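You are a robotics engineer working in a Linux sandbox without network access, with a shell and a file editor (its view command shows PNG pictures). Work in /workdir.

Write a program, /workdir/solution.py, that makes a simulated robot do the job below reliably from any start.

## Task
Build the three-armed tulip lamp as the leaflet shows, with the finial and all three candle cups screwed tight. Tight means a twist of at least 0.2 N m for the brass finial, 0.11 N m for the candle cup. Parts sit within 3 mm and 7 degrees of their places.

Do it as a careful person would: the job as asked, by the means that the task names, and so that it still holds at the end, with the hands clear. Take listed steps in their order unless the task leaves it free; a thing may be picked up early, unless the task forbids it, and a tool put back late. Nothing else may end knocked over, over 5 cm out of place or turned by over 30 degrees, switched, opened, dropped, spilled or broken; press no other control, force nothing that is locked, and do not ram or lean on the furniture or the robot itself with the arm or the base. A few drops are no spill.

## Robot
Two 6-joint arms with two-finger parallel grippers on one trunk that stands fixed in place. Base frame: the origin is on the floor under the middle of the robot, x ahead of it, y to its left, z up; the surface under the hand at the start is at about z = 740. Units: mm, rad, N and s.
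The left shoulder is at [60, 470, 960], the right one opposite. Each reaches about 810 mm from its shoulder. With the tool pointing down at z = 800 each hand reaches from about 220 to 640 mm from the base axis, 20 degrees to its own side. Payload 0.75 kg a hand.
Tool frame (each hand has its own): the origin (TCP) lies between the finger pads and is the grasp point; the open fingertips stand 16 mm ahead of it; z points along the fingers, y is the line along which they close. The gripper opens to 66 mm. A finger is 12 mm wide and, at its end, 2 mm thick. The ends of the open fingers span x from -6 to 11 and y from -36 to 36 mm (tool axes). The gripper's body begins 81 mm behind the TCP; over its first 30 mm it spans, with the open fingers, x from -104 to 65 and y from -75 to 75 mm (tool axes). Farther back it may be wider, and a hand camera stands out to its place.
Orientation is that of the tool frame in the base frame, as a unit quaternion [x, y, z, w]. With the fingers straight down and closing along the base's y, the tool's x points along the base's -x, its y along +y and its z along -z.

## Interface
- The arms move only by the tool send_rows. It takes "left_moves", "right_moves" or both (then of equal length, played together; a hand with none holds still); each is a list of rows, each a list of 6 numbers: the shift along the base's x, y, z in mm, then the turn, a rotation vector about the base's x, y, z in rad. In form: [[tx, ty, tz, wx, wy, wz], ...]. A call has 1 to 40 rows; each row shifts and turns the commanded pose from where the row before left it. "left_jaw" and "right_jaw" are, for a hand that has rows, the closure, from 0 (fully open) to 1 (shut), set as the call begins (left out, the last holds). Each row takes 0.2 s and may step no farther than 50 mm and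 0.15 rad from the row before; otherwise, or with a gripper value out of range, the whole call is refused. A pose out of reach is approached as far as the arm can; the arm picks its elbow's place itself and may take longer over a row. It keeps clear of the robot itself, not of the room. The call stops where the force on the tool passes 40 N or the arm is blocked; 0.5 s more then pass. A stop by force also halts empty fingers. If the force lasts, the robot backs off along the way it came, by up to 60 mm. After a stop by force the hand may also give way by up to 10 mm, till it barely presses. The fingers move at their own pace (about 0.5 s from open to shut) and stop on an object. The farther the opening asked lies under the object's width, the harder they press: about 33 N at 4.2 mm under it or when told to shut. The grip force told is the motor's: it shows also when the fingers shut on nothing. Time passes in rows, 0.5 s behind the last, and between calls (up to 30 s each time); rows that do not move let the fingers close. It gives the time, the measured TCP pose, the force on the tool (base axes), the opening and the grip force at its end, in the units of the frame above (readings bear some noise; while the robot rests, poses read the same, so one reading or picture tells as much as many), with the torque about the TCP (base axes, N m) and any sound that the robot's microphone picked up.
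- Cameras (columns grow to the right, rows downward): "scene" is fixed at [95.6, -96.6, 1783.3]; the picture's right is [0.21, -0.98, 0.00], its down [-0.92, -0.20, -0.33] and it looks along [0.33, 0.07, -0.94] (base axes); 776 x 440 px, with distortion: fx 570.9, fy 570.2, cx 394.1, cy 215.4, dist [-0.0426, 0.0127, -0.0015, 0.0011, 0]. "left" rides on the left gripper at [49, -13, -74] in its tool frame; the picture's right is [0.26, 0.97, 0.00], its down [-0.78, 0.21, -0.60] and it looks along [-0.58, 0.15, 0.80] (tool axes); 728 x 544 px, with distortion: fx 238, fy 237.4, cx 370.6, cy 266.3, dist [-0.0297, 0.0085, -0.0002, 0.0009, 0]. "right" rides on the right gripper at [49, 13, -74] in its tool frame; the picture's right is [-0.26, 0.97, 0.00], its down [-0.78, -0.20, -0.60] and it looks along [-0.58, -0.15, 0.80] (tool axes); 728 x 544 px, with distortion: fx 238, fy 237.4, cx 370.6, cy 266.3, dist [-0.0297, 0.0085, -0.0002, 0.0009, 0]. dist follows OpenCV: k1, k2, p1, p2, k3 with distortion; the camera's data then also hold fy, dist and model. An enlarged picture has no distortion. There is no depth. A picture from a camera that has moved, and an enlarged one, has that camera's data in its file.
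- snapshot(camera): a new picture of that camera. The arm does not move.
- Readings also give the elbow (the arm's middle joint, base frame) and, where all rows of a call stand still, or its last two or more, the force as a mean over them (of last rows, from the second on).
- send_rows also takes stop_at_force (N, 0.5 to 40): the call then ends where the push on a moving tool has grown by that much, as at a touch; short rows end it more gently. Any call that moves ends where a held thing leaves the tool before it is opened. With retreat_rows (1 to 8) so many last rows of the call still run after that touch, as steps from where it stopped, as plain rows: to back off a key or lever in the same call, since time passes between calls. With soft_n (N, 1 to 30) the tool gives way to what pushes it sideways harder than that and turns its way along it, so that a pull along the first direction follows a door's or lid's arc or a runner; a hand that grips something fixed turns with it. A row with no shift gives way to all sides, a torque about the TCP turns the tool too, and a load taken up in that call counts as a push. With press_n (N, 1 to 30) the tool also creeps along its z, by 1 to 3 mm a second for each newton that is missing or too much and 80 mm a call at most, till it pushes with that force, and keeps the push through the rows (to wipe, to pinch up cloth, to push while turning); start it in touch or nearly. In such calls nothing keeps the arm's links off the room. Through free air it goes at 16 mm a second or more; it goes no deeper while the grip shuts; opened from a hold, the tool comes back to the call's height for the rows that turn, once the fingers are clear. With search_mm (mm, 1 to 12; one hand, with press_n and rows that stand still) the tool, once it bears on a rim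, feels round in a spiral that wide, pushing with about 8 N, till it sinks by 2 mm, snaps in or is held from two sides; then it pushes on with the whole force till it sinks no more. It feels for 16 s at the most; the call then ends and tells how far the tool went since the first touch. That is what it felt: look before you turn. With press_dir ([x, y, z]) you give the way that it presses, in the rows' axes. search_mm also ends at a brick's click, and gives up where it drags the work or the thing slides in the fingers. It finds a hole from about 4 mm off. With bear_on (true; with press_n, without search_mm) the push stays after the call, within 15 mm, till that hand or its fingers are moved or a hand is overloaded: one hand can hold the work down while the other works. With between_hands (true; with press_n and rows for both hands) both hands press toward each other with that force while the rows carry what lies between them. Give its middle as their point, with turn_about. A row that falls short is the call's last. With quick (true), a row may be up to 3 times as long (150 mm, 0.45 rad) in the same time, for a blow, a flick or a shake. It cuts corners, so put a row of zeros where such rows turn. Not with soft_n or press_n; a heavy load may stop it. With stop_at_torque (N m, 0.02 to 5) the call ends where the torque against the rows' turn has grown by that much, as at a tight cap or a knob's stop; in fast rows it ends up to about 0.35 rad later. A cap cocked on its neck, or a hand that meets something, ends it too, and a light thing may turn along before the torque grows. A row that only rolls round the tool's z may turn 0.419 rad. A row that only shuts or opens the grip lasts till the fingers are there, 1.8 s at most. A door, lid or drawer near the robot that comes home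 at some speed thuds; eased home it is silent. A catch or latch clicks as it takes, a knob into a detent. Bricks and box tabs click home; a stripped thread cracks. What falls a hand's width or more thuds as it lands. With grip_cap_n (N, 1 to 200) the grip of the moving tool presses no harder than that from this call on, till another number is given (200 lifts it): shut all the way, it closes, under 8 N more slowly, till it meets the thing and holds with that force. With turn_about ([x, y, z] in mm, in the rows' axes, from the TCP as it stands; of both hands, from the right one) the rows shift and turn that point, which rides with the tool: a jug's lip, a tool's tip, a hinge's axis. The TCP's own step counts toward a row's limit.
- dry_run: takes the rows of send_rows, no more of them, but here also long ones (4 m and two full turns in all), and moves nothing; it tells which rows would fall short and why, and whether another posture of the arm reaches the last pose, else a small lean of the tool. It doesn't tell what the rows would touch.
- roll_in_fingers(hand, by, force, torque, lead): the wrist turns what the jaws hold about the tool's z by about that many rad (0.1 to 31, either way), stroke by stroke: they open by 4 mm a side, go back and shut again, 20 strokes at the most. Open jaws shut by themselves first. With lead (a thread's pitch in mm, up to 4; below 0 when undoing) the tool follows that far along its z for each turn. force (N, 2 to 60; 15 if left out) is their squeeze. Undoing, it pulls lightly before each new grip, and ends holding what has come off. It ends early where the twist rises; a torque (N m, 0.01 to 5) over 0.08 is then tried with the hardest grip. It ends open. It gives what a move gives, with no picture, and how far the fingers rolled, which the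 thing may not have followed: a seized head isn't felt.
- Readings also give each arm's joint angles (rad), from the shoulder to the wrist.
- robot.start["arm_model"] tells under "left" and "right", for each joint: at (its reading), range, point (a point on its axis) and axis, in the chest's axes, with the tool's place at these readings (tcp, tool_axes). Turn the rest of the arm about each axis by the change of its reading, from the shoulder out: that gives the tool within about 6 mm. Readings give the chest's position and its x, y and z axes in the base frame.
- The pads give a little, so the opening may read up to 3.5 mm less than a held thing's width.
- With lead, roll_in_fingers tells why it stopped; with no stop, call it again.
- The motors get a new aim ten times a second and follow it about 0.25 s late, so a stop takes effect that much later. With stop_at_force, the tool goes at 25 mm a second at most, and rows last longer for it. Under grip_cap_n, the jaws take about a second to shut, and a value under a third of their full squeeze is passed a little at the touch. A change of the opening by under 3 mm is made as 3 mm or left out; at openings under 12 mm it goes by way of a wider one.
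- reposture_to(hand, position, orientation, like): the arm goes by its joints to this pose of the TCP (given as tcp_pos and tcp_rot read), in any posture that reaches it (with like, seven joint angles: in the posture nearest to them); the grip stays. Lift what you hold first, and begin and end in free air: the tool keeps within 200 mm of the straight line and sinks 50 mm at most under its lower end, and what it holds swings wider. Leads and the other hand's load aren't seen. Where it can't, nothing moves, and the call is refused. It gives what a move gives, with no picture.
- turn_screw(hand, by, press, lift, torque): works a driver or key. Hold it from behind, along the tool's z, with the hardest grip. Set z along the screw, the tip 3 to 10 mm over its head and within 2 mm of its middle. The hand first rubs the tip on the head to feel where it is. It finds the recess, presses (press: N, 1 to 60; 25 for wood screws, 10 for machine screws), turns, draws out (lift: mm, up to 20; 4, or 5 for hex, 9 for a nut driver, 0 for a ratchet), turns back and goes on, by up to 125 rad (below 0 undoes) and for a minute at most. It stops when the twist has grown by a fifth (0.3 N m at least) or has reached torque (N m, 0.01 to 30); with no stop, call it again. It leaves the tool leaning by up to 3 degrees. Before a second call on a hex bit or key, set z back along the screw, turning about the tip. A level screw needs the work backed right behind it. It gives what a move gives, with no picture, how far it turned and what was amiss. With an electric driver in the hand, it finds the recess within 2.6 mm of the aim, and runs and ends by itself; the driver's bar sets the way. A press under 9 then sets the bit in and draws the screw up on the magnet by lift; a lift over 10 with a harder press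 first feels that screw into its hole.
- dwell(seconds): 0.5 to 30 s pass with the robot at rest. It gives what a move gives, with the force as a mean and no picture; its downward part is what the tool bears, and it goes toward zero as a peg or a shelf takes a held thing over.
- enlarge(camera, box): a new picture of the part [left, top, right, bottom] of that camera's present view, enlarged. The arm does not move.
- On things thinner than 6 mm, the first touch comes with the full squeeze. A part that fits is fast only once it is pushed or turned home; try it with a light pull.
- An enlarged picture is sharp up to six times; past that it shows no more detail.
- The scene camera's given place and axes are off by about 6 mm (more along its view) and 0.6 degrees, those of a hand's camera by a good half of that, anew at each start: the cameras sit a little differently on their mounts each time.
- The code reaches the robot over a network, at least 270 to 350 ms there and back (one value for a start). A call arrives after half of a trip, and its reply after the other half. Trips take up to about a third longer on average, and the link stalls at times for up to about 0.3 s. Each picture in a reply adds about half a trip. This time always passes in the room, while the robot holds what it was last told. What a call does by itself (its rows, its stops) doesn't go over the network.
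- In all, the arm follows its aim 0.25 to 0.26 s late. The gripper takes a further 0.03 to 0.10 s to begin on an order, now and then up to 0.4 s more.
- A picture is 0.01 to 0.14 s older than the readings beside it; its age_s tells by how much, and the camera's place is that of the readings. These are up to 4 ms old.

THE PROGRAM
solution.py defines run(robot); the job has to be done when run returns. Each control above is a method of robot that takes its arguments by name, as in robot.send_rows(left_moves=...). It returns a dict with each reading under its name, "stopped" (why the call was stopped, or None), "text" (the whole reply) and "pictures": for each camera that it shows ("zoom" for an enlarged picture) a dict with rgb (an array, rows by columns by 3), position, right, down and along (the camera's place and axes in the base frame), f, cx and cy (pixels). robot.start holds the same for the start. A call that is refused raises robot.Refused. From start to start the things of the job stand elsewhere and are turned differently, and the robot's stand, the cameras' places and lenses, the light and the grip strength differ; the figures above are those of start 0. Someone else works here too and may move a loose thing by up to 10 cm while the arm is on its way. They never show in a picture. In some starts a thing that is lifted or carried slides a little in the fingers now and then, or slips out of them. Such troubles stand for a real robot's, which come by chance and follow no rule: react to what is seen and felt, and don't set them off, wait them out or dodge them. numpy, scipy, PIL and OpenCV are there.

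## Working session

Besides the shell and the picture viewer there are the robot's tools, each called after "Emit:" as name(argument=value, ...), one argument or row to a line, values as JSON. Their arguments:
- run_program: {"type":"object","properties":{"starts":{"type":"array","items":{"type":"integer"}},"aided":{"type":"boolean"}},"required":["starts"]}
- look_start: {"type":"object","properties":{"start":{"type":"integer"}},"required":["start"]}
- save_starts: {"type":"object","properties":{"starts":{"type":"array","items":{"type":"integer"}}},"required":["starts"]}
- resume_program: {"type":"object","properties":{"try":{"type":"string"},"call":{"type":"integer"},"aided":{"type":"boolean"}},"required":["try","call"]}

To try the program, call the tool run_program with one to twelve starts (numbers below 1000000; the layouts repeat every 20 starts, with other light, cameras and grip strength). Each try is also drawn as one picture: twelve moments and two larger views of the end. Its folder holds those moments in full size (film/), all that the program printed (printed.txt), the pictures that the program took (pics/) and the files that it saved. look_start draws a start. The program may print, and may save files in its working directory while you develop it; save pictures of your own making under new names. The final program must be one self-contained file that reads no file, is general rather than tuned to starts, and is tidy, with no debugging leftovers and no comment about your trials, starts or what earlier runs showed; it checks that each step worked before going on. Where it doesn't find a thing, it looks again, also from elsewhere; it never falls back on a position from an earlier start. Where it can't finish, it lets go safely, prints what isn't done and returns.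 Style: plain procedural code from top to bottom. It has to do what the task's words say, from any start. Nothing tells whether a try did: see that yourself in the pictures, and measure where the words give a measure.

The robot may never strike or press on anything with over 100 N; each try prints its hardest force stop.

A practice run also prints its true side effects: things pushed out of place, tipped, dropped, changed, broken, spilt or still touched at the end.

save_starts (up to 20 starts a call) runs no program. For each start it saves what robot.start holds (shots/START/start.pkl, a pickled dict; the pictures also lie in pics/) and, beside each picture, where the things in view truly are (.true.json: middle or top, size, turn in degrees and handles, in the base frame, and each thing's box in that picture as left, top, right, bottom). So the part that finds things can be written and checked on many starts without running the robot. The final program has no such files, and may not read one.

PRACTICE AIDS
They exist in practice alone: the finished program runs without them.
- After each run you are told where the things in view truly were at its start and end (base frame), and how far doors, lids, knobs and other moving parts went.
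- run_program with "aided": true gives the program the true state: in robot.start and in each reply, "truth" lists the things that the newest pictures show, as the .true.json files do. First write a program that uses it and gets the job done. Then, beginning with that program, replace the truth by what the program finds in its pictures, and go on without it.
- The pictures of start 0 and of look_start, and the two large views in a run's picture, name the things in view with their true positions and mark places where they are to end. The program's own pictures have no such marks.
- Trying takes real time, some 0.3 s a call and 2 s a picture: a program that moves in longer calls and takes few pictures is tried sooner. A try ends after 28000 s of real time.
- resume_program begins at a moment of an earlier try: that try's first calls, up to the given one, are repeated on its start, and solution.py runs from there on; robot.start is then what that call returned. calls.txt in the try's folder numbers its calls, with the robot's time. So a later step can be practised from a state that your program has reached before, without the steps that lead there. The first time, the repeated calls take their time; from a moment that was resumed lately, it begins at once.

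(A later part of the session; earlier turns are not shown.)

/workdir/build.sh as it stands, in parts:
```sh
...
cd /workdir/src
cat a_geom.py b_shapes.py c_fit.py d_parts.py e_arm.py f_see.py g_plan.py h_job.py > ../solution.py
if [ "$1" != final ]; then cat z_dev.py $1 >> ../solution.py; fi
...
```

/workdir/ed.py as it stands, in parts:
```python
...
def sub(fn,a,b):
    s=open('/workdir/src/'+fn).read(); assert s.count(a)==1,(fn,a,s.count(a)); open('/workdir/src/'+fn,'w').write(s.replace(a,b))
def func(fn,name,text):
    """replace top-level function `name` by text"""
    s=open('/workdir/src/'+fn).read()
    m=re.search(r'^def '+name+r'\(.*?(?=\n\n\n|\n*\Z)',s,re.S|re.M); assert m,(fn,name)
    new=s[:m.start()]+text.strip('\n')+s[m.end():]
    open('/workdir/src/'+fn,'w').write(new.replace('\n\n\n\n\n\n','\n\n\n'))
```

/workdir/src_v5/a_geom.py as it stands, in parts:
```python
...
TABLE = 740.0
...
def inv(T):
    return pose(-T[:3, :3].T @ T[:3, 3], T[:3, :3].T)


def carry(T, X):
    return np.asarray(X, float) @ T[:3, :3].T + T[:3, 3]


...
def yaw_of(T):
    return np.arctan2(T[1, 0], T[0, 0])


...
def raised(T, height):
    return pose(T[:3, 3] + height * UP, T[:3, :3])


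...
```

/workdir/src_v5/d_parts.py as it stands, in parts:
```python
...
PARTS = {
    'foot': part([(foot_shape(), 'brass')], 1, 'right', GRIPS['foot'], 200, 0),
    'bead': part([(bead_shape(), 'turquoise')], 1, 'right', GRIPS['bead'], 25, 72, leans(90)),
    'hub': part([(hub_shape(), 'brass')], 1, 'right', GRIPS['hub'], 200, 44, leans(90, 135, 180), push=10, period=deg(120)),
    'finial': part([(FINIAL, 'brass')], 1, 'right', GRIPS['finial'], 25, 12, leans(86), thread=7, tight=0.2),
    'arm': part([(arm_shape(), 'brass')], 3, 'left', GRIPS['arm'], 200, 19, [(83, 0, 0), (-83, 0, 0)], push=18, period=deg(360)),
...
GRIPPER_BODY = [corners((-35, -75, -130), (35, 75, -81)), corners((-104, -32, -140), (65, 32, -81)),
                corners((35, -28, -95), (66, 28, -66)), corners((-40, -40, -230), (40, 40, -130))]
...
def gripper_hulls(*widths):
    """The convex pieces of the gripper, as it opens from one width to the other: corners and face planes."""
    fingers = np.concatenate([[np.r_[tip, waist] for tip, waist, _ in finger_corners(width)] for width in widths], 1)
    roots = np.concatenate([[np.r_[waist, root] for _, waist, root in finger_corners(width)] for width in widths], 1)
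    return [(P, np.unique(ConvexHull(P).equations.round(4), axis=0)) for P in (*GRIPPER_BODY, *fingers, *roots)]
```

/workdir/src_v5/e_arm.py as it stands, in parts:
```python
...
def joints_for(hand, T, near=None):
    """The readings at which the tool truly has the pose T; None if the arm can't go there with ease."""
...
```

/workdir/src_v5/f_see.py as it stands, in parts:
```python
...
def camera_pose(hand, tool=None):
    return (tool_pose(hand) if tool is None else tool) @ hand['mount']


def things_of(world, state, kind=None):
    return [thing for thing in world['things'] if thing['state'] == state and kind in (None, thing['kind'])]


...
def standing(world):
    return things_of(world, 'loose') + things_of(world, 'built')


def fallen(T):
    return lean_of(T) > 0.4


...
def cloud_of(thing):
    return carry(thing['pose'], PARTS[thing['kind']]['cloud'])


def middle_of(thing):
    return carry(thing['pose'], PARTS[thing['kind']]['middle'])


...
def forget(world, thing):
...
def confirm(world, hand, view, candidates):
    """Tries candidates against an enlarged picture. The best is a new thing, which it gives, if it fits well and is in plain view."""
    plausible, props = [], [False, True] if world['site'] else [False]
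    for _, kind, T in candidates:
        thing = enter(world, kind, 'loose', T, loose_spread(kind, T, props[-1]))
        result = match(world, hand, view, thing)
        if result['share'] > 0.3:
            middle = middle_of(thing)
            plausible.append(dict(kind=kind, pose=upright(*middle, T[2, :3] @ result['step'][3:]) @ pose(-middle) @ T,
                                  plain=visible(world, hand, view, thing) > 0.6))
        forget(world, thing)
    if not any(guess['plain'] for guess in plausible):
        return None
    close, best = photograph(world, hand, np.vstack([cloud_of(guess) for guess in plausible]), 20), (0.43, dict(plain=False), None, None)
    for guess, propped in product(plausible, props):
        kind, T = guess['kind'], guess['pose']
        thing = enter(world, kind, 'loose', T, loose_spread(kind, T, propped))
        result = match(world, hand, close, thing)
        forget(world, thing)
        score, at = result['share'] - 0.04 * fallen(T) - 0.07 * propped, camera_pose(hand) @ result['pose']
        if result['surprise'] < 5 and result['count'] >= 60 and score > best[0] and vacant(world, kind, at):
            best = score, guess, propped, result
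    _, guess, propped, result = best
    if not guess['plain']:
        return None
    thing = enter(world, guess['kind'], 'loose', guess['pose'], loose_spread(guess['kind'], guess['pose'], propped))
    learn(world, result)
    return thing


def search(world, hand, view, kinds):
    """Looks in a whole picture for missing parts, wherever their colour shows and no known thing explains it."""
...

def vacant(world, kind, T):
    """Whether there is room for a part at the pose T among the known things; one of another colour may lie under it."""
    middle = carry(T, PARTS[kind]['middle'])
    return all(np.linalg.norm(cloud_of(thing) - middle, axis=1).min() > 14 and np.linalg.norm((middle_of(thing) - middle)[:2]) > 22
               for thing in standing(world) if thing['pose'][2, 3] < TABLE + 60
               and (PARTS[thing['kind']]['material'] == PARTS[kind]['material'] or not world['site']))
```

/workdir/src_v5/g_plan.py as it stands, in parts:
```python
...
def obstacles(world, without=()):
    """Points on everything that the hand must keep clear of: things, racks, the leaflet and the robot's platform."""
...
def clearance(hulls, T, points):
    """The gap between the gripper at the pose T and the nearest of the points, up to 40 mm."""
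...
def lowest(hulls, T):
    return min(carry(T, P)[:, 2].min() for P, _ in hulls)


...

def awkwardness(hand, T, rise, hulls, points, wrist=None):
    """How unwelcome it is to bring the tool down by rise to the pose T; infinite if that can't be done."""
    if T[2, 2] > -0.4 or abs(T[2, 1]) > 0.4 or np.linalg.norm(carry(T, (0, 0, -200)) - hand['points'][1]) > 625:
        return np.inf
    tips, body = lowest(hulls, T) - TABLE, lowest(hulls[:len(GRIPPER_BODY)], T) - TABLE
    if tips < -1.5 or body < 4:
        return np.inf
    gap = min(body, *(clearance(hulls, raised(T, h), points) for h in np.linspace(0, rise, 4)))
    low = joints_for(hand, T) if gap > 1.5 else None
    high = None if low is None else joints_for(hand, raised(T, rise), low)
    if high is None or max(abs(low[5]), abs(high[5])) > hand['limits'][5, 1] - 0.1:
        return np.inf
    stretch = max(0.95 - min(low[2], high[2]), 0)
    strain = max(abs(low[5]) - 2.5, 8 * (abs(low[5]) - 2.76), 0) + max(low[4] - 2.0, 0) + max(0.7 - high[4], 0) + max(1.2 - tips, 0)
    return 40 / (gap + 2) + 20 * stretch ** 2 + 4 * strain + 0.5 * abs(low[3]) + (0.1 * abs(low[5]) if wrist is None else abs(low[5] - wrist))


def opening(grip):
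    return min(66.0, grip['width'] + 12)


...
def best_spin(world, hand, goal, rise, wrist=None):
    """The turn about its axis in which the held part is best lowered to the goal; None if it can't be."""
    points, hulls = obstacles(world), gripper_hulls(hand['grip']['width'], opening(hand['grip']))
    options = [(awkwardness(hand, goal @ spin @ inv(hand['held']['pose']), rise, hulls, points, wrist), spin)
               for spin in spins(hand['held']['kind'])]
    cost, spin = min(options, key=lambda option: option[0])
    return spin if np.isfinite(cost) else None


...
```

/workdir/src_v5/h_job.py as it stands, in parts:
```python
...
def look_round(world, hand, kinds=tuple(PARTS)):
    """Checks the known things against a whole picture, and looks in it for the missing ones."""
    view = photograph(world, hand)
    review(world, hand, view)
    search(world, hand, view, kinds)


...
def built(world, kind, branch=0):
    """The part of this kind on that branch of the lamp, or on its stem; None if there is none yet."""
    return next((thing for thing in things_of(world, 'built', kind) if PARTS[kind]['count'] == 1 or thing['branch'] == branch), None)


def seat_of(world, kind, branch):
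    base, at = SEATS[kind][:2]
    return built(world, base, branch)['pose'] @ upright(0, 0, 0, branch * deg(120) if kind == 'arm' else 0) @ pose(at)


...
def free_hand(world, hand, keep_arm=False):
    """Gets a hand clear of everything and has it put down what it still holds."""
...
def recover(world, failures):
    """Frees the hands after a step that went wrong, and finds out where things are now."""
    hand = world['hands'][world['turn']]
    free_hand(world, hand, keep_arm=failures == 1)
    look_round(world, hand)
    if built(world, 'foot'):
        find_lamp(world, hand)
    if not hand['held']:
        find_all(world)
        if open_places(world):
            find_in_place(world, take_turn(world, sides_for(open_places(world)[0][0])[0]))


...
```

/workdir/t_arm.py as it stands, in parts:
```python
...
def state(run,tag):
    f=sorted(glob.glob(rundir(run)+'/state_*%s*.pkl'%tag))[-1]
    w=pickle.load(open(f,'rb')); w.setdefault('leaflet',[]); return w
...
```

```bash
cd /workdir && grep -E "candle" runs/029_start28/dev.txt | grep -E "loose|confirm|FOUND|GRIP|review" | sed 's/  */ /g' | cut -c1-120 | head -50; grep SITE runs/029_start28/dev.txt
cat > t_w.py <<'EOF'
from t_arm import *
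def why(hand,T,rise,hulls,points):
    if T[2, 2] > -0.4 or abs(T[2, 1]) > 0.4: return 'dir'
    if np.linalg.norm(carry(T, (0, 0, -200)) - hand['points'][1]) > 625: return 'far'
    tips, body = lowest(hulls, T) - TABLE, lowest(hulls[:len(GRIPPER_BODY)], T) - TABLE
    if tips < -1.5: return 'tips%.0f'%tips
    if body < 4: return 'body%.0f'%body
    gap = min(body, *(clearance(hulls, raised(T, h), points) for h in np.linspace(0, rise, 4)))
    if gap<=1.5: return 'gap%.1f'%gap
    low=joints_for(hand,T)
    if low is None: return 'ik'
    high=joints_for(hand, raised(T, rise), low)
    if high is None: return 'ikhigh'
    return '%.1f gap %.1f'%(awkwardness(hand,T,rise,hulls,points),gap), low.round(2), high.round(2)
if __name__=='__main__':
 for run,tag,b in (((29,24),'0604_lifted',1),((29,26),'0430_lifted',None)):
  w=state(run,tag); h=w['hands']['left']; print(h['limits'][5], h['error'][:6].round(3))
  for k in range(3):
    if built(w,'arm',k): continue
    T=seat_of(w,'arm',k)@inv(h['held']['pose'])
    print(k,np.degrees(yaw_of(seat_of(w,'arm',k))).round(),why(h,T,40,gripper_hulls(h['grip']['width'],opening(h['grip'])),obstacles(w)))
EOF
python3 t_w.py
```

```text
[12 16s] fit#24 12 candle confirm z1.0 sh0.79 n237 su6.6 (-115.39 6.95 -3.65)(-78 -124 -51)
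[13 16s] fit#25 13 candle confirm z4.9 sh0.23 n242 su4.0 (-12.39 56.12 -3.73)(79 -29 62)
[13 16s] fit#26 13 candle confirm z1.0 sh0.64 n132 su5.4 (-131.63 -64.23 32.54)(36 -21 -28)
[14 16s] fit#27 14 candle confirm z4.8 sh0.46 n115 su4.1 (20.03 7.88 1.85)(103 21 -3)
[14 16s] fit#28 14 candle confirm z1.0 sh0.49 n137 su1.3 (13.93 -0.65 -22.33)(45 -16 3)
[15 16s] fit#29 15 candle confirm z4.9 sh0.18 n157 su1.1 (10.25 -0.62 -6.96)(19 -4 1)
[15 16s] fit#30 15 candle confirm z1.0 sh0.78 n144 su0.4 (-5.43 -0.10 -2.90)(1 5 1)
[15 16s] fit#31 15 candle confirm z1.0 sh0.82 n178 su0.3 (0.95 0.19 -5.63)(-1 -7 0)
[16 16s] fit#32 16 candle confirm z4.9 sh0.82 n188 su0.3 (0.09 0.96 1.63)(-6 -0 1)
[16 16s] fit#33 16 candle confirm z1.0 sh0.82 n177 su0.4 (-2.00 1.51 -3.98)(-2 -7 -0)
[17 16s] fit#34 17 candle confirm z4.9 sh0.83 n186 su0.3 (-1.39 2.41 2.09)(-5 1 1)
[21 51s] fit#41 21 candle review z1.0 sh0.73 n148 su0.7 (0.27 0.89 2.37)(-17 -2 -2)
[21 51s] fit#42 21 candle review z1.0 sh0.79 n183 su0.5 (-0.39 1.02 2.52)(-13 -3 -0)
[21 51s] fit#45 21 candle review z1.0 sh0.36 n247 su1.6 (-26.54 -6.38 42.64)(29 25 -2)
[34 98s] fit#73 34 candle review z1.0 sh0.82 n188 su0.5 (0.53 0.34 -0.94)(-8 2 1)
[64 169s] candle loose (625.4 309.5 782.1) z 745.0 yaw -2 lean 3.7
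[64 169s] candle loose (479.0 176.9 782.2) z 745.0 yaw 0 lean 0.2
[64 169s] candle loose (478.7 116.5 782.2) z 745.0 yaw -0 lean 0.1
[69 181s] fit#153 69 candle review z1.0 sh0.78 n162 su0.8 (3.45 7.84 -7.22)(10 -3 3)
[216 491s] fit#227 216 candle review z1.0 sh0.73 n170 su1.1 (4.06 3.66 -3.67)(-2 -2 2)
[396 858s] fit#305 396 candle review z1.0 sh0.66 n176 su0.3 (0.76 -0.21 -0.41)(3 3 -0)
[447 956s] fit#328 447 candle review z1.0 sh0.75 n175 su0.3 (0.48 -0.19 -0.55)(5 4 -0)
[485 1029s] fit#350 485 candle review z1.0 sh0.79 n170 su1.0 (4.44 2.43 -3.86)(10 -16 -0)
[540 1119s] fit#376 540 candle review z1.0 sh0.83 n175 su0.2 (2.80 1.77 -2.65)(3 -4 -0)
[591 1225s] fit#397 591 candle review z1.0 sh0.56 n172 su0.4 (0.63 -0.06 -0.56)(2 0 -0)
[591 1225s] fit#399 591 candle review z1.0 sh0.35 n221 su3.4 (-38.46 -12.98 10.84)(100 68 -2)
[630 1296s] fit#416 630 candle review z1.0 sh0.85 n181 su0.1 (1.28 0.78 -1.40)(3 -1 -0)
[630 1296s] fit#417 630 candle review z1.0 sh0.83 n174 su0.5 (0.11 0.76 -0.59)(1 1 1)
[634 1308s] fit#419 634 candle review z1.0 sh0.33 n218 su1.9 (-37.59 -3.98 10.61)(-40 33 -1)
[675 1382s] fit#438 675 candle review z1.0 sh0.70 n168 su0.4 (5.49 0.95 -4.46)(1 6 0)
[1046 2166s] GRIP left candle (481 118 782) lean 0 cost 2.6 tool lean 30 cpu 2.2
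[1049 2177s] fit#607 1049 candle review z1.0 sh0.86 n187 su1.0 (-0.13 -0.75 -0.38)(-1 -7 0)
[1049 2177s] fit#608 1049 candle review z1.0 sh0.86 n179 su0.7 (-0.20 0.44 -0.21)(5 -2 0)
[1089 2250s] fit#626 1089 candle review z1.0 sh0.88 n191 su1.0 (-0.06 -0.33 0.29)(-1 -4 0)
[1091 2255s] GRIP left candle (480 178 782) lean 0 cost 0.9 tool lean 10 cpu 2.6
[1094 2267s] fit#628 1094 candle review z1.0 sh0.80 n175 su0.2 (0.01 0.06 0.26)(-2 -3 -0)
[1094 2267s] fit#629 1094 candle review z1.0 sh0.34 n229 su3.7 (-16.99 -2.93 11.20)(107 60 -0)
[1132 2338s] fit#647 1132 candle review z1.0 sh0.80 n185 su0.7 (-0.14 0.08 0.53)(3 -4 -0)
[1133 2342s] GRIP left candle (624 312 782) lean 5 None cpu 1.0
[1135 2351s] GRIP right candle (624 312 782) lean 5 None cpu 0.0
[1135 2351s] GRIP left candle (624 312 782) lean 5 None cpu 1.0
[1135 2351s] GRIP left candle (624 312 782) lean 5 None cpu 1.0
[1135 2351s] GRIP left candle (624 312 782) lean 5 None cpu 1.0
[1135 2351s] GRIP left candle (624 312 782) lean 5 None cpu 1.1
[1151 2405s] GRIP left candle (624 312 782) lean 5 None cpu 1.1
[1152 2407s] GRIP right candle (624 312 782) lean 5 None cpu 0.0
[1152 2407s] GRIP left candle (624 312 782) lean 5 None cpu 1.0
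[1152 2407s] GRIP left candle (624 312 782) lean 5 None cpu 1.1
[1152 2407s] GRIP left candle (624 312 782) lean 5 None cpu 1.0
[1152 2407s] GRIP left candle (624 312 782) lean 5 None cpu 1.0
[64 169s] SITE (265.00 -35.00 0.26) leaflet ['(604 -114 596 330)']
[-3.054  3.054] [ 0.01   0.01   0.001 -0.044  0.013  0.051]
1 131.0 gap1.4
[-3.054  3.054] [ 0.013  0.015 -0.014 -0.086 -0.006  0.078]
0 -149.0 far
1 -29.0 ikhigh
2 91.0 ('7.5 gap 13.3', array([ 1.26,  0.55,  1.4 , -0.3 ,  0.99,  2.9 ]), array([ 1.26,  0.51,  1.34, -0.28,  1.09,  2.85]))
```

```bash
cd /workdir && cat sf.py | head -20; python3 sf.py 29 28 24-29 45 399 419 629 && cat src/c_fit.py
```

```text
# usage: sf.py RUN START no no ...   -> v/a.png
import sys,glob,cv2
from tools import sheet,rundir
d=rundir((int(sys.argv[1]),int(sys.argv[2]))) if sys.argv[2]!='-' else rundir(int(sys.argv[1]))
nos=[]
for a in sys.argv[3:]:
    if '-' in a: x,y=a.split('-');nos+=list(range(int(x),int(y)+1))
    else: nos.append(int(a))
fs=[glob.glob(d+'/fits/%04d_*'%n) for n in nos]
sheet([cv2.imread(f[0]) for f in fs if f],'v/a.png',4 if len(nos)<=8 else 5,1 if len(nos)<=8 else 0.85)


# ---------------------------------------------------------------- fitting shapes to pictures
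# A view is an undistorted, colour-balanced picture with its lens. An item is (shape, material, pose).
# Poses in this section are in the camera's frame.

def chroma(image):
    image = image + 6
    return np.log(image[..., 0] / image[..., 1]), np.log(image[..., 2] / image[..., 1])


def is_table(image):
    red, blue = chroma(image)
    return (red < -0.08) & (red > -0.45) & (blue < 0) & (blue > -0.35) & (image[..., 1] > 64)


def colour_balance(rgb):
    """The gains that give the green table top its standard colour."""
    image = cv2.GaussianBlur(rgb.astype(np.float32), (0, 0), 1.0)
    table = is_table(image)
    return TABLE_COLOUR / np.median(image[table], 0) if table.mean() > 0.02 else np.ones(3)


def view_of(picture, gains):
    rgb = picture['rgb']
    f, cx, cy = picture['f'], picture['cx'], picture['cy']
    if 'dist' in picture:
        lens = np.array([[f, 0, cx], [0, picture['fy'], cy], [0, 0, 1]])
        plain = np.array([[f, 0, cx], [0, f, cy], [0, 0, 1]])
        rgb = cv2.undistort(rgb, lens, np.array(picture['dist'], float), None, plain)
    axes = Rotation.from_matrix(np.array([picture['right'], picture['down'], picture['along']]).T).as_matrix()
    return dict(image=cv2.GaussianBlur((rgb * gains).astype(np.float32), (0, 0), 0.8), f=f, centre=np.array([cx, cy]),
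                size=np.array(rgb.shape[1::-1]), told=pose(picture['position'], axes))


def likeness(view, material):
    """How much each pixel looks like the material, from 0 to 1."""
    def above(x, width):
        return np.clip(0.5 + x / (2 * width), 0, 1)

    if material not in view:
        red, blue = chroma(view['image'])
        light = view['image'].max(-1)
        if material == 'brass':
            like = np.maximum(above(-blue - 0.42, 0.15) * above(-blue - 0.9 * red - 0.05, 0.12),
                              above(light - 235, 15) * above(red + 0.03, 0.03) * above(-blue - 0.06, 0.04))
        elif material == 'copper':
            like = above(red - 0.08, 0.1) * above(-blue - 0.15, 0.08) * above(blue + 1.2 * red + 0.5, 0.15)
        elif material == 'glass':
            like = above(red + 0.02, 0.1) * above(red - 0.2 + above(light - 50, 10) * above(150 - light, 30) * 0.25, 0.08)
        elif material == 'gilt':
            like = cv2.GaussianBlur(view['image'][..., 1] - 1.1 * view['image'][..., 2], (0, 0), 1.3) / 40
        elif material == 'turquoise':
            like = above(-red - 0.42, 0.12) * above(blue + 0.14, 0.06)
        elif material == 'wax':
            like = above(red + 0.11, 0.05) * above(0.14 - red, 0.05) * above(blue + 0.3, 0.08) * above(light - 85, 20)
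            like = np.maximum(like, 0.35 * above(red + 0.2, 0.04) * above(0.1 - red, 0.05) * above(95 - light, 15))
        else:
            like = above(red + 0.12, 0.05) * above(0.25 - abs(blue), 0.1) * above(85 - light, 15)
        view[material] = like.astype(np.float32)
    return view[material]


def project(view, X):
    return view['centre'] + view['f'] * X[..., :2] / np.maximum(X[..., 2:], 1e-3)


def ray(view, uv):
    uv = np.asarray(uv, float)
    return np.concatenate([(uv - view['centre']) / view['f'], np.ones(uv.shape[:-1] + (1,))], -1)


def in_picture(view, uv, margin=4):
    return ((uv > margin) & (uv < view['size'] - 1 - margin)).all(-1)


def sample(image, at):
    at = at.astype(np.float32)
    return cv2.remap(image, at[..., 0], at[..., 1], cv2.INTER_LINEAR, borderMode=cv2.BORDER_REPLICATE)


def solids_of(items, T=np.eye(4)):
    return [(T @ at @ S, *rest) for model, _, at in items for S, *rest in model['solids']]


def drawn(view, items, T, others=()):
    """The outline of items that stand in the frame T: for each item its material and its points,
    the directions across them and where it ends. Others are items that may hide them."""
    out = []
    for model, material, at in items:
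        back = inv(T @ at)
        X, N, outer = outline(model, back[:3, 3], solids_of(others, back))
        X, N = carry(at, X), N @ at[:3, :3].T
        C = carry(T, X)
        keep = np.flatnonzero(in_picture(view, project(view, C)))
        if len(keep):
            spaced = np.rint(C[keep, :2] / C[keep, 2:] * np.median(C[keep, 2]) / 0.6)
            keep = keep[np.unique(spaced, axis=0, return_index=True)[1]]
            out.append((material, X[keep], N[keep], outer[keep] | (material == 'gilt')))
    return out


def edges_across(view, material, uv, across, outer, reach):
    """The edges (for gilt, the thin lines) on a short line across each pixel:
    their offsets and how well they suit (0 to 1)."""
    k = np.arange(-reach - 3, reach + 4)
    lines = [uv[:, None] + side * across[:, None, ::-1] * [1, -1] + k[:, None] * across[:, None] for side in (-2, 0, 2)]
    colour = sum(sample(view['image'], at) for at in lines) / 3
    like = sum(sample(likeness(view, material), at) for at in lines) / 3
    height = like[:, 2:-2] if material == 'gilt' else np.linalg.norm(colour[:, 3:-1] - colour[:, 1:-3], axis=-1) / 2
    left, mid, right = height[:, :-2], height[:, 1:-1], height[:, 2:]
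    peak = (mid > left) & (mid >= right)
    offset = k[3:-3] + np.where(peak, (right - left) / np.maximum(2 * (2 * mid - left - right), 1e-6), 0)
    if material == 'gilt':
        contrast, suit = np.maximum(mid - (like[:, :-6] + like[:, 6:]) / 2 - 0.015, 0) / 0.04, 1.0
    else:
        contrast = np.maximum(mid - 0.7, 0) / (1.0 + 0.025 * colour[:, 3:-3].mean(-1))
        inside, outside = np.maximum(like[:, :-6], like[:, 1:-5]), like[:, 6:]
        suit = np.where(outer[:, None], (0.05 + 0.95 * inside) * (1 - 0.65 * outside), 0.35 * (inside + outside))
    return offset, peak * suit * contrast ** 2 / (1 + contrast ** 2)


def slide(view, items, T, others, reach, count=1):
    """The poses, shifted across the view by up to reach pixels, at which the outline encloses
    its colour best, each after its score (1 at the most)."""
    reach, points = int(reach), []
    score = np.zeros((2 * reach + 1, 2 * reach + 1), np.float32)
    for material, X, N, outer in drawn(view, items[:1], T, others):
        C, across = carry(T, X[outer]), unit((N[outer] @ T[:3, :3].T)[:, :2])
        like = np.pad(cv2.GaussianBlur(likeness(view, material), (0, 0), 1.5), reach + 4, mode='edge')
        for side, weight in ((-3, 1.0), (3, -0.6)):
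            for u, v in np.rint(project(view, C) + side * across).astype(int) + 4:
                score += weight * like[v:v + 2 * reach + 1, u:u + 2 * reach + 1]
        points += list(C)
    if len(points) < 10:
        return []
    peaks = np.argwhere((score == ndimage.maximum_filter(score, 11)) & (score > 0.15 * len(points)))
    peaks = peaks[np.argsort(-score[tuple(peaks.T)])[:count]]
    middle = np.mean(points, 0)
    at = project(view, middle)
    return [(score[tuple(p)] / len(points), pose((ray(view, at + p[::-1] - reach) - ray(view, at)) * middle[2]) @ T)
            for p in peaks]


def refine(view, items, T, others, expected, doubt, blur):
    """Draws the outline of items onto the edges in the view by moving their frame T, which is held
    to the expected pose by the covariance doubt (mm and rad in its own axes). Gives the pose, the
    share of the outline that lies on edges, and what the picture alone tells about the pose."""
    hold = np.linalg.inv(doubt)
    result = dict(pose=T, share=0.0, count=0, information=np.zeros((6, 6)))
    finest = max(1.0, items[0][0].get('rough', 0.2) * view['f'] / max(np.linalg.norm(T[:3, 3]), 60))
    for sigma in np.maximum(blur, 0.9 * finest):
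        rows = []
        for material, X, N, outer in drawn(view, items, T, others):
            C, across = carry(T, X), unit((N @ T[:3, :3].T)[:, :2])
            g = (np.c_[across, -(across * C[:, :2]).sum(1) / C[:, 2]] * view['f'] / C[:, 2:]) @ T[:3, :3]
            rows.append((np.c_[g, np.cross(X, g)], outer,
                         *edges_across(view, material, project(view, C), across, outer, int(2.5 * sigma + 1))))
        if not rows:
            break
        J, outer, offset, strength = (np.concatenate(v) for v in zip(*rows))
        trust = np.where(outer, 1.0, np.clip(2.0 / sigma, 0, 1) ** 2) / (2.0 * sigma) ** 2
        step, off = np.zeros(6), difference(expected, T)
        for _ in range(4):
            miss = offset - (J @ step)[:, None]
            w = strength * np.exp(-0.5 * (miss / sigma) ** 2)
            total = w.sum(1)
            weighted = J.T * (trust * total / (total + 0.2))
            step = np.linalg.solve(weighted @ J + hold, weighted @ ((w * offset).sum(1) / (total + 1e-9)) - hold @ off)
        T = nudged(T, step)
        met = (strength * np.exp(-0.5 * (miss / (1.2 * finest)) ** 2)).max(1)
        result = dict(pose=T, share=met.sum() / np.where(outer, 1, 0.7).sum(), count=len(J), information=weighted @ J)
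    return result


def best_fit(view, items, middle, expected, doubt, others):
    """Fits items near their expected pose, searching as widely as the doubt about it calls for."""
    at = carry(expected, middle)
    G = (expected[:3, :3] @ lever(np.zeros(3), middle)[:3])[:2] * view['f'] / max(at[2], 30)
    pixels = np.sqrt(np.linalg.eigvalsh(G @ doubt @ G.T)[-1])
    spread, axes = np.linalg.eigh(doubt[3:, 3:])
    turned, spread = doubt[:, 3:] @ axes[:, -1] / spread[-1], np.sqrt(spread[-1])
    amounts = np.linspace(-2.4, 2.4, 2 * max(2, round(10 * spread)) + 1) * spread if spread > 0.09 else [0.0]
    results = []
    for amount in sorted(np.round(amounts, 4), key=abs):
        guess = nudged(expected, amount * turned)
        starts = [(guess, 9)] * bool(pixels <= 4) if amount else [(guess, np.clip(1.5 * pixels, 2.5, 9))]
        if pixels > 4:
            starts += [(T, 5) for _, T in slide(view, items, guess, others, min(3 * pixels, 150), 1 if amount else 2)]
        for T, blur in starts:
            result = refine(view, items, T, others, expected, doubt, np.r_[np.geomspace(blur, 0.9, int(3 + blur / 2)), 0.9])
            result['step'] = difference(expected, result['pose'])
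            result['surprise'] = np.sqrt(result['step'] @ np.linalg.solve(doubt, result['step']))
            results.append(result)
        if not 0.12 * (spread < 0.35) <= max(result['share'] for result in results) < 0.65:
            break
    return max(results, key=lambda result: result['share'] - 0.015 * result['surprise'])
```

View /workdir/v/a.png

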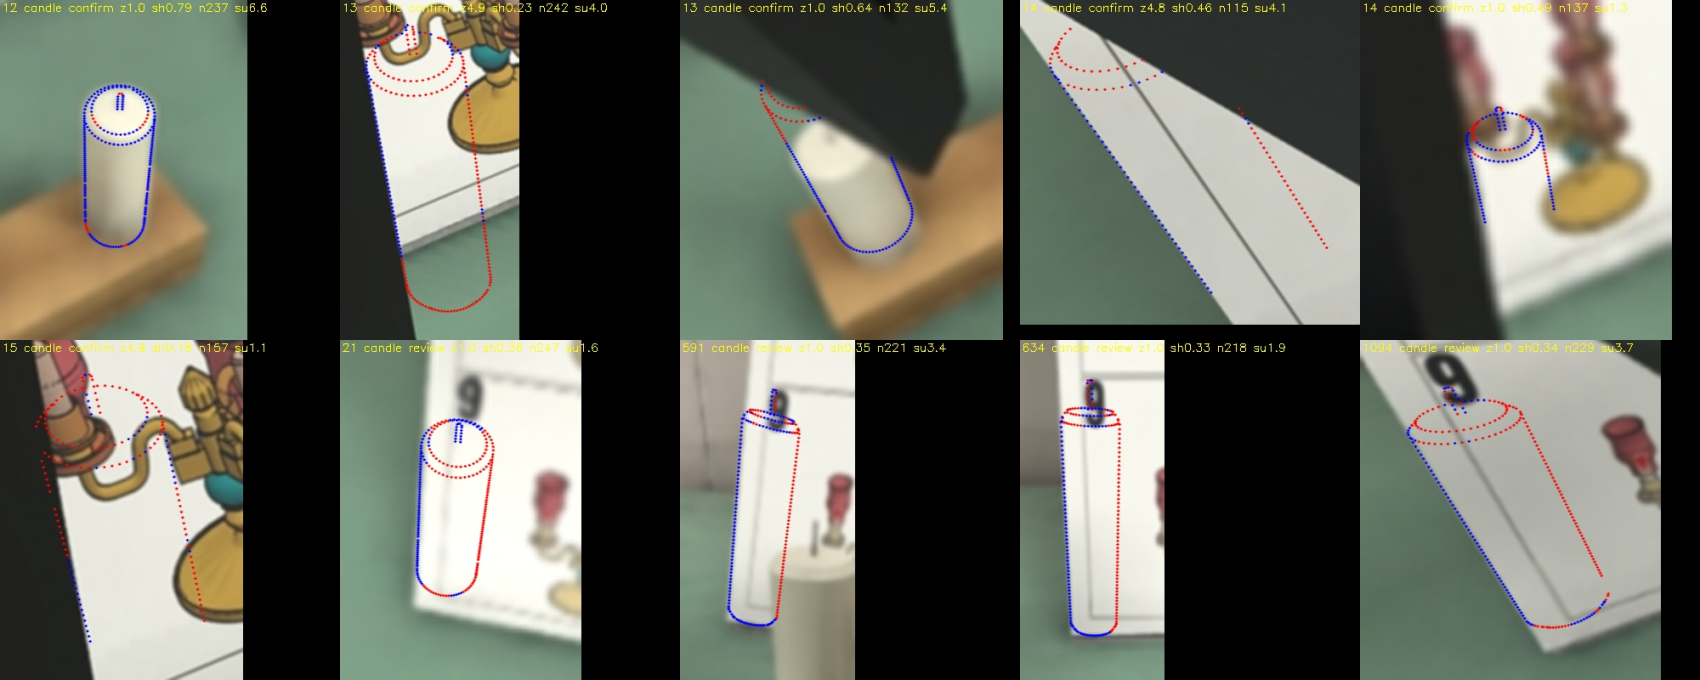

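```bash
cd /workdir && cat rp.py && cat > t_conf.py <<'EOF'
import glob,re,collections
import numpy as np
D=collections.defaultdict(list); R=collections.defaultdict(list)
for f in glob.glob('runs/02[2-9]_start*/dev.txt'):
    best={}
    for l in open(f):
        m=re.search(r'fit#(\d+) (\d+) (\w+) (confirm|review|reach_for) z([\d.]+) sh([\d.]+) n(\d+) su([\d.]+)',l)
        if not m: continue
        no,call,kind,who,z,sh,n,su=m.groups()
        if who=='confirm' and float(z)>1.05 and int(call)<90 and int(n)>=60 and float(su)<5:
            best[call]=max(best.get(call,(0,)),(float(sh),kind,f[5:16],no))
        if who=='review': R[kind].append(float(sh))
    for sh,kind,*w in best.values(): D[kind].append(sh)
for k,v in D.items(): print('confirm',k,np.histogram(v,np.arange(0.25,1.01,0.05))[0])
print(np.arange(0.25,1.01,0.05).round(2))
for k,v in R.items(): print('review ',k,np.histogram(v,np.arange(0.1,1.01,0.05))[0])
EOF
python3 t_conf.py
```

```text
# offline replay of fits
from tools import *
from dev import loadpic
import sys,functools
exec(''.join(open('/workdir/src/'+n+'.py').read() for n in ('a_geom','b_shapes','c_fit','d_parts','e_arm','f_see','g_plan','h_job')))
@functools.lru_cache(None)
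def fits(run):
    L={}
    with open(rundir(run)+'/fits.pkl','rb') as f:
        while True:
            try: e=pickle.load(f);e['run']=run;L[e['no']]=e
            except EOFError: break
    return L
@functools.lru_cache(None)
def names(run): return sorted([os.path.basename(f)[:-4] for f in pics(run) if not os.path.basename(f).startswith('000_')],key=lambda n:int(n.split('_')[0]))
def viewof(e): return view_of(loadpic(e['run'],names(e['run'])[e['index']-1]),e['gains'])
def othersof(e): return scenery(*e['scene'])
def refit(e,v=None,doubt=None):
    p=PARTS[e['kind']];return best_fit(v or viewof(e),p['items'],p['middle'],e['expected'],e['doubt'] if doubt is None else doubt,othersof(e))
def fmt(v): return '('+' '.join('%.2f'%x for x in v[:3])+')('+' '.join('%.0f'%(x*1000) for x in v[3:])+')'
def over(view,items,T,others,label='',size=440,pad=20):
    im=np.clip(view['image'][...,::-1],0,255).astype(np.uint8)
    d=drawn(view,items,T,others)
    if not d: return cv2.resize(im,(size,size*3//4))
    uv=np.vstack([project(view,carry(T,X)) for _,X,_,_ in d])
    lo=np.maximum(uv.min(0)-pad,0).astype(int);hi=np.minimum(uv.max(0)+pad,view['size']).astype(int)
    k=size/(hi-lo).max();im=cv2.resize(im[lo[1]:hi[1],lo[0]:hi[0]],None,fx=k,fy=k,interpolation=cv2.INTER_CUBIC)
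    for m,X,N,outer in d:
        uv=project(view,carry(T,X));o,s=edges_across(view,m,uv,unit((N@T[:3,:3].T)[:,:2]),outer,3)
        for p,g in zip(uv,(s*np.exp(-0.5*(o/1.2)**2)).max(1)):
            cv2.circle(im,tuple(int(x) for x in np.rint(((p-lo+0.5)*k-0.5)*16)),15,(255,0,0) if g>0.2 else (0,0,255),-1,cv2.LINE_AA,4)
    out=np.zeros((size,size,3),np.uint8);im=im[::-1,::-1][:size,:size];out[:im.shape[0],:im.shape[1]]=im
    cv2.putText(out,label,(2,13),0,0.45,(0,255,255),1);return out
def showfits(run,nos,out='v/a.png',cols=5,scale=0.9):
    fs=[glob.glob(rundir(run)+'/fits/%04d_*'%n) for n in nos]
    sheet([cv2.imread(f[0]) for f in fs if f],out,cols,scale)
confirm arm [ 6  5  0  2  4  0  0  0  2  5 33 26  5  0  0]
confirm pan [ 0  0  0  0  0  0  1  1  1  8 21 20 23  1  0]
confirm candle [24 19  5  2  1  1  5  3  2  5 10 33 14  0  0]
confirm finial [7 0 1 0 1 1 3 9 4 5 0 1 0 0 0]
confirm foot [ 0  0  0  0  0  0  0  3  1 11  9  0  0  0  0]
confirm cup [ 0  0  0  0  0  0  0  0  0  1 10 48 13  2  0]
confirm bead [ 0  0  0  0  0  0  4 10  7  2  1  0  0  0  0]
confirm shade [ 0  0  0  0  3  7 27 25  9  0  0  0  0  0  0]
confirm hub [ 0  0  0  0  0  0  1  3 11  6  3  0  0  0  0]
[0.25 0.3  0.35 0.4  0.45 0.5  0.55 0.6  0.65 0.7  0.75 0.8  0.85 0.9
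 0.95 1.  ]
review  arm [  3   1   0   0   0  11  41  20  43  97 165 129 196 184  28   0   0   0]
review  pan [  0   0   0   1   3  13   6  14  53  87 154 254 160 171 201 122  12   0]
review  candle [  0   0   0   1   8  14  11  41  45  63  74  75 194 226 185  32   0   0]
review  cup [  0   0   0   0   0   0   6  20  20  28  73 300 443 195  27  10   0   0]
review  shade [  0   0   0   0   0   3   7  23 113 280 197 150  58   0   0   0   0   0]
review  foot [ 1  0  1  0  0  0  0  0  4  3 59 90 25  7  0  0  0  0]
review  hub [ 0  1  2  7  5  9  1  8 31 24 36 35 31 39 13  0  0  0]
review  finial [ 0  1  1  6 10 48 37 17 36 34 48 66 51 33 40 13  4  3]
review  bead [ 0  0  0  0  1  0  0  0  0  2  8 31 23 30 14  0  0  0]
```

```bash
cd /workdir && cat > t_w2.py <<'EOF'
from t_w import *
for run,tag in (((29,24),'done_arm0'),((29,25),'done_arm0')):
  w=state(run,tag); h=w['hands']['left']; th=things_of(w,'loose','arm')[0]; pts=obstacles(w,[th]); seat=seat_of(w,'arm',1)
  print(middle_of(th))
  for y in PARTS['arm']['grips']:
    if y['cost']>16: break
    hl=gripper_hulls(y['width'],opening(y))
    a,b=(why(h,T@y['pose'],44,hl,pts) for T in (th['pose'],seat))
    near=min(standing(w),key=lambda t:clearance(hl,seat@y['pose'],cloud_of(t)))['kind']
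    if not isinstance(a,str): print('%.1f'%y['cost'],y['pose'][:3,2].round(2),y['pose'][0,0].round(1),a[0],a[1][5],'|',b if isinstance(b,str) else (b[0],b[1][5]),near)
EOF
python3 t_w2.py | sed 's/np.float64//g'
```

```text
[365.678 163.915 781.561]
0.0 [ 0.  0. -1.] -1.0 8.1 gap 3.0 -0.88 | ('12.5 gap 2.5', (-2.86)) hub
0.9 [ 0.17  0.   -0.98] -1.0 8.6 gap 2.8 -1.11 | gap-0.9 finial
0.9 [-0.17  0.   -0.98] -1.0 8.5 gap 2.8 -0.74 | ('12.7 gap 1.6', (-2.8)) hub
1.6 [ 0.  0. -1.] 1.0 8.2 gap 3.0 2.24 | gap0.3 finial
1.7 [ 0.34  0.   -0.94] -0.9 8.9 gap 2.8 -1.46 | gap-2.5 finial
1.7 [-0.34  0.   -0.94] -0.9 9.4 gap 2.3 -0.65 | gap1.5 hub
2.4 [-0.17  0.   -0.98] 1.0 8.7 gap 2.8 2.39 | ('11.0 gap 1.6', (0.32)) hub
2.4 [ 0.17 -0.   -0.98] 1.0 8.3 gap 3.0 2.0 | gap-2.5 finial
2.6 [ 0.5   0.   -0.87] -0.9 10.2 gap 2.3 -1.9 | far finial
3.3 [-0.34  0.   -0.94] 0.9 9.6 gap 2.3 2.49 | gap1.2 hub
3.3 [ 0.34 -0.   -0.94] 0.9 9.0 gap 2.8 1.63 | gap-3.2 finial
3.5 [ 0.64  0.   -0.77] -0.8 11.8 gap 1.7 -2.3 | far finial
4.2 [-0.5   0.   -0.87] 0.9 11.5 gap 1.7 2.54 | gap1.0 hub
14.0 [ 0.  0. -1.] -1.0 2.3 gap 16.5 -0.87 | ('7.3 gap 8.8', (-2.86)) finial
14.9 [ 0.17  0.   -0.98] -1.0 2.7 gap 14.1 -1.09 | ('11.1 gap 4.2', (-2.89)) finial
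14.9 [-0.17  0.   -0.98] -1.0 2.4 gap 15.7 -0.74 | ('4.3 gap 13.4', (-2.8)) finial
15.6 [ 0.  0. -1.] 1.0 2.4 gap 16.5 2.25 | ('5.5 gap 5.4', (0.27)) finial
15.7 [ 0.   -0.17 -0.98] -1.0 2.6 gap 14.8 -1.0 | ('5.1 gap 8.8', (-2.76)) finial
15.7 [ 0.    0.17 -0.98] -1.0 2.5 gap 14.8 -0.67 | ('inf gap 8.9', (-2.99)) finial
15.7 [ 0.34  0.   -0.94] -0.9 3.0 gap 13.7 -1.41 | gap1.0 finial
15.7 [-0.34  0.   -0.94] -0.9 2.6 gap 14.2 -0.65 | ('3.9 gap 12.1', (-2.69)) hub
[371.337 111.198 781.48 ]
0.0 [ 0.  0. -1.] -1.0 8.1 gap 3.0 -0.76 | ('11.2 gap 2.5', (-2.82)) hub
0.9 [ 0.17  0.   -0.98] -1.0 8.5 gap 2.8 -0.95 | gap-0.2 finial
0.9 [-0.17  0.   -0.98] -1.0 8.5 gap 2.8 -0.65 | ('12.3 gap 1.6', (-2.77)) hub
1.6 [ 0.  0. -1.] 1.0 8.2 gap 3.0 2.37 | gap-0.1 finial
1.7 [ 0.34  0.   -0.94] -0.9 8.7 gap 2.8 -1.25 | gap-3.3 finial
1.7 [-0.34  0.   -0.94] -0.9 9.4 gap 2.3 -0.58 | gap1.5 hub
2.4 [-0.17  0.   -0.98] 1.0 8.7 gap 2.8 2.49 | ('11.0 gap 1.6', (0.36)) hub
2.4 [ 0.17 -0.   -0.98] 1.0 8.3 gap 3.0 2.17 | gap-2.9 finial
2.6 [ 0.5   0.   -0.87] -0.9 10.1 gap 2.3 -1.67 | far finial
3.3 [-0.34  0.   -0.94] 0.9 9.9 gap 2.3 2.56 | gap1.2 hub
3.3 [ 0.34 -0.   -0.94] 0.9 8.8 gap 2.8 1.86 | gap-3.3 finial
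3.5 [ 0.64  0.   -0.77] -0.8 12.0 gap 1.7 -2.11 | far finial
4.2 [-0.5   0.   -0.87] 0.9 11.7 gap 1.7 2.59 | gap1.0 hub
14.0 [ 0.  0. -1.] -1.0 2.2 gap 16.5 -0.75 | ('6.0 gap 8.6', (-2.82)) finial
14.9 [ 0.17  0.   -0.98] -1.0 2.7 gap 14.1 -0.93 | ('10.1 gap 3.9', (-2.85)) finial
14.9 [-0.17  0.   -0.98] -1.0 2.4 gap 15.7 -0.65 | ('4.0 gap 13.2', (-2.76)) finial
15.6 [ 0.  0. -1.] 1.0 2.4 gap 16.5 2.38 | ('5.7 gap 5.1', (0.31)) finial
15.7 [ 0.   -0.17 -0.98] -1.0 2.5 gap 14.8 -0.87 | ('5.0 gap 8.7', (-2.72)) finial
15.7 [ 0.    0.17 -0.98] -1.0 2.5 gap 14.8 -0.57 | ('10.2 gap 8.7', (-2.95)) finial
15.7 [ 0.34  0.   -0.94] -0.9 2.9 gap 13.7 -1.2 | gap0.4 finial
15.7 [-0.34  0.   -0.94] -0.9 3.4 gap 10.3 -0.58 | ('3.8 gap 12.1', (-2.66)) hub
```

```bash
cd /workdir && python3 - <<'EOF'
from ed import *
sub('g_plan.py','''def awkwardness(hand, T, rise, hulls, points, wrist=None):
    """How unwelcome it is to bring the tool down by rise to the pose T; infinite if that can't be done."""''',
'''def awkwardness(hand, T, rise, hulls, points, wrist=None, least_gap=1.5):
    """How unwelcome it is to bring the tool down by rise to the pose T; infinite if that can't be done."""''')
sub('g_plan.py','if gap > 1.5 else None','if gap > least_gap else None')
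sub('g_plan.py','rise, hulls, points, wrist), spin)','rise, hulls, points, wrist, -0.5), spin)')
sub('f_see.py',"score, at = result['share'] - 0.04 * fallen(T) - 0.07 * propped, camera_pose(hand) @ result['pose']",
 "score, at = result['share'] - 0.04 * fallen(T) - 0.07 * propped - 0.08 * (kind == 'candle'), camera_pose(hand) @ result['pose']")
func('f_see.py','vacant','''def vacant(world, kind, T):
    """Whether there is room for a part at the pose T among the known things; one of another colour may lie under it.
    What is white at or behind the leaflet is the leaflet."""
    middle = carry(T, PARTS[kind]['middle'])
    if kind == 'candle' and any(((abs(P[:, 1] - middle[1]) < 25) & (P[:, 0] < middle[0] + 4)).any() for P in world['leaflet']):
        return False
    return all(np.linalg.norm(cloud_of(thing) - middle, axis=1).min() > 14 and np.linalg.norm((middle_of(thing) - middle)[:2]) > 22
               for thing in standing(world) if thing['pose'][2, 3] < TABLE + 60
               and (PARTS[thing['kind']]['material'] == PARTS[kind]['material'] or not world['site']))
''')
sub('h_job.py','''    hand = world['hands'][world['turn']]
    free_hand(world, hand, keep_arm=failures == 1)
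    look_round(world, hand)
''','''    hand = world['hands'][world['turn']]
    free_hand(world, hand, keep_arm=failures == 1)
    for thing in things_of(world, 'loose'):
        if thing.get('tries', 0) > 1:
            forget(world, thing)
    look_round(world, hand)
''')
sub('h_job.py','''"""Frees the hands after a step that went wrong, and finds out where things are now."""''','''"""Frees the hands after a step that went wrong, and finds out where things are now.
    A part that has been tried twice in vain is looked for anew."""''')
EOF
./build.sh; grep -h "^[0-9]* *TRUTH\|STROKE finial\|SHIFT" runs/029_start3[56]/dev.txt | cut -c1-90 | tail -24; grep -c SHIFT runs/029*/dev.txt
```

```text
2268 solution.py
[261 548s] STROKE finial True 5.39 twist 0.03 (0.1 6.5)
[272 570s] STROKE finial True 5.39 twist 0.04 (0.1 5.5)
[283 594s] STROKE finial True 5.39 twist 0.05 (0.1 4.5)
[294 617s] STROKE finial True 5.39 twist 0.11 (0.1 3.4)
[305 642s] STROKE finial True 5.39 twist 0.08 (0.1 2.5)
[316 665s] STROKE finial True 5.40 twist 0.08 (0.1 1.4)
[327 698s] STROKE finial True 3.79 twist 0.04 (0.0 0.9)
[338 722s] STROKE finial False 1.97 twist -0.13 (0.0 0.6)
[242 509s] STROKE finial True 5.38 twist 0.07 (0.1 6.5)
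[253 532s] STROKE finial True 5.39 twist 0.00 (0.2 5.7)
[264 555s] STROKE finial True 5.38 twist 0.06 (0.2 4.6)
[275 578s] STROKE finial True 5.39 twist 0.06 (0.1 3.8)
[286 602s] STROKE finial True 5.38 twist 0.10 (0.1 2.9)
[297 627s] STROKE finial True 5.39 twist 0.02 (0.1 1.9)
[308 650s] STROKE finial True 5.38 twist 0.10 (0.1 0.7)
[318 668s] STROKE finial False 0.09 twist -0.08 (0.1 0.7)
runs/029_start24/dev.txt:0
runs/029_start25/dev.txt:0
runs/029_start26/dev.txt:0
runs/029_start27/dev.txt:0
runs/029_start28/dev.txt:0
runs/029_start29/dev.txt:0
runs/029_start35/dev.txt:0
runs/029_start36/dev.txt:0
```

```bash
cd /workdir && for s in 35 36 24 25 26 27 28 29; do echo == $s; grep -E "TIGHTEN|REACHED.*False|REPLY" runs/029_start$s/dev.txt | sed 's/  */ /g' | awk '/TIGHTEN/{n=NF; print $1,$2,$3,$4,"n="n-6,$(n-4),$(n-3),$(n-2),$(n)} !/TIGHTEN/{print substr($0,1,110)}'; done
```

```text
== 35
[362 762s] TIGHTEN True n=11 0.18 0.25 0.38) 0.273
[754 1552s] TIGHTEN True n=7 0.14 0.21 0.20) 0.157
[882 1816s] TIGHTEN True n=16 0.15 0.19 0.26) 0.420
[1003 2075s] TIGHTEN True n=13 0.13 0.19 0.22) 0.349
[1265 2607s] REACHED shade 1 -3.6 False (3.15 -4.21 -2.99)(-3 -19 -1835)
== 36
[361 734s] TIGHTEN True n=30 0.22 0.21 0.26) 0.879
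[417 846s] REACHED arm 1 15.3 False (1.91 -0.26 17.03)(17 218 -8)
[809 1617s] TIGHTEN True n=7 0.18 0.19 0.21) 0.191
[928 1846s] TIGHTEN True n=22 0.17 0.20 0.19) 0.594
[1045 2090s] TIGHTEN True n=7 0.17 0.19 0.23) 0.192
== 24
[263 560s] REPLY stopped in row 4 (right hand): the held thing left the tool; the commanded 
[476 988s] TIGHTEN True n=30 0.16 0.14 0.14) 0.888
[1016 2079s] TIGHTEN True n=6 0.13 0.19 0.20) 0.146
[1126 2296s] TIGHTEN True n=14 0.16 0.16 0.25) 0.368
[1235 2526s] TIGHTEN True n=2 True (0.20 0.20) 0.000
== 25
[356 778s] TIGHTEN True n=22 0.18 0.32 0.33) 0.590
[406 881s] REACHED arm 2 19.3 False (1.03 -0.48 19.19)(1 -1 -1)
[768 1617s] TIGHTEN True n=13 0.20 0.16 0.24) 0.310
[877 1842s] TIGHTEN True n=6 0.16 0.19 0.21) 0.153
[991 2084s] TIGHTEN True n=5 0.08 0.20 0.20) 0.087
[1325 2758s] REACHED shade 2 -7.9 False (-0.04 -0.43 -8.16)(-4 -5 -1566)
== 26
[398 868s] TIGHTEN True n=9 0.22 0.25 0.36) 0.235
[494 1063s] REACHED arm 1 17.4 False (0.48 0.67 16.96)(-3 -8 -4)
[844 1776s] TIGHTEN True n=11 0.18 0.18 0.22) 0.305
[964 2043s] TIGHTEN True n=12 0.16 0.19 0.24) 0.303
[1077 2291s] TIGHTEN True n=4 0.04 0.21 0.20) 0.082
== 27
[345 703s] TIGHTEN True n=19 0.17 0.27 0.31) 0.553
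[398 807s] REACHED arm 1 19.9 False (1.04 2.36 19.60)(9 -7 0)
[762 1522s] TIGHTEN True n=9 0.07 0.19 0.22) 0.237
[884 1778s] TIGHTEN True n=10 0.21 0.15 0.27) 0.194
[1014 2036s] TIGHTEN True n=17 0.20 0.18 0.27) 0.441
== 28
[379 822s] TIGHTEN True n=30 0.13 0.16 0.08) 0.865
[784 1622s] TIGHTEN True n=7 0.15 0.21 0.22) 0.173
[909 1882s] TIGHTEN True n=12 0.16 0.19 0.25) 0.335
[1032 2142s] TIGHTEN True n=11 0.18 0.20 0.27) 0.273
== 29
[393 827s] TIGHTEN True n=5 0.25 0.25 0.33) 0.130
[797 1619s] TIGHTEN True n=11 0.19 0.20 0.21) 0.297
[918 1876s] TIGHTEN True n=9 0.10 0.19 0.20) 0.220
[1036 2104s] TIGHTEN True n=15 0.16 0.20 0.21) 0.414
```

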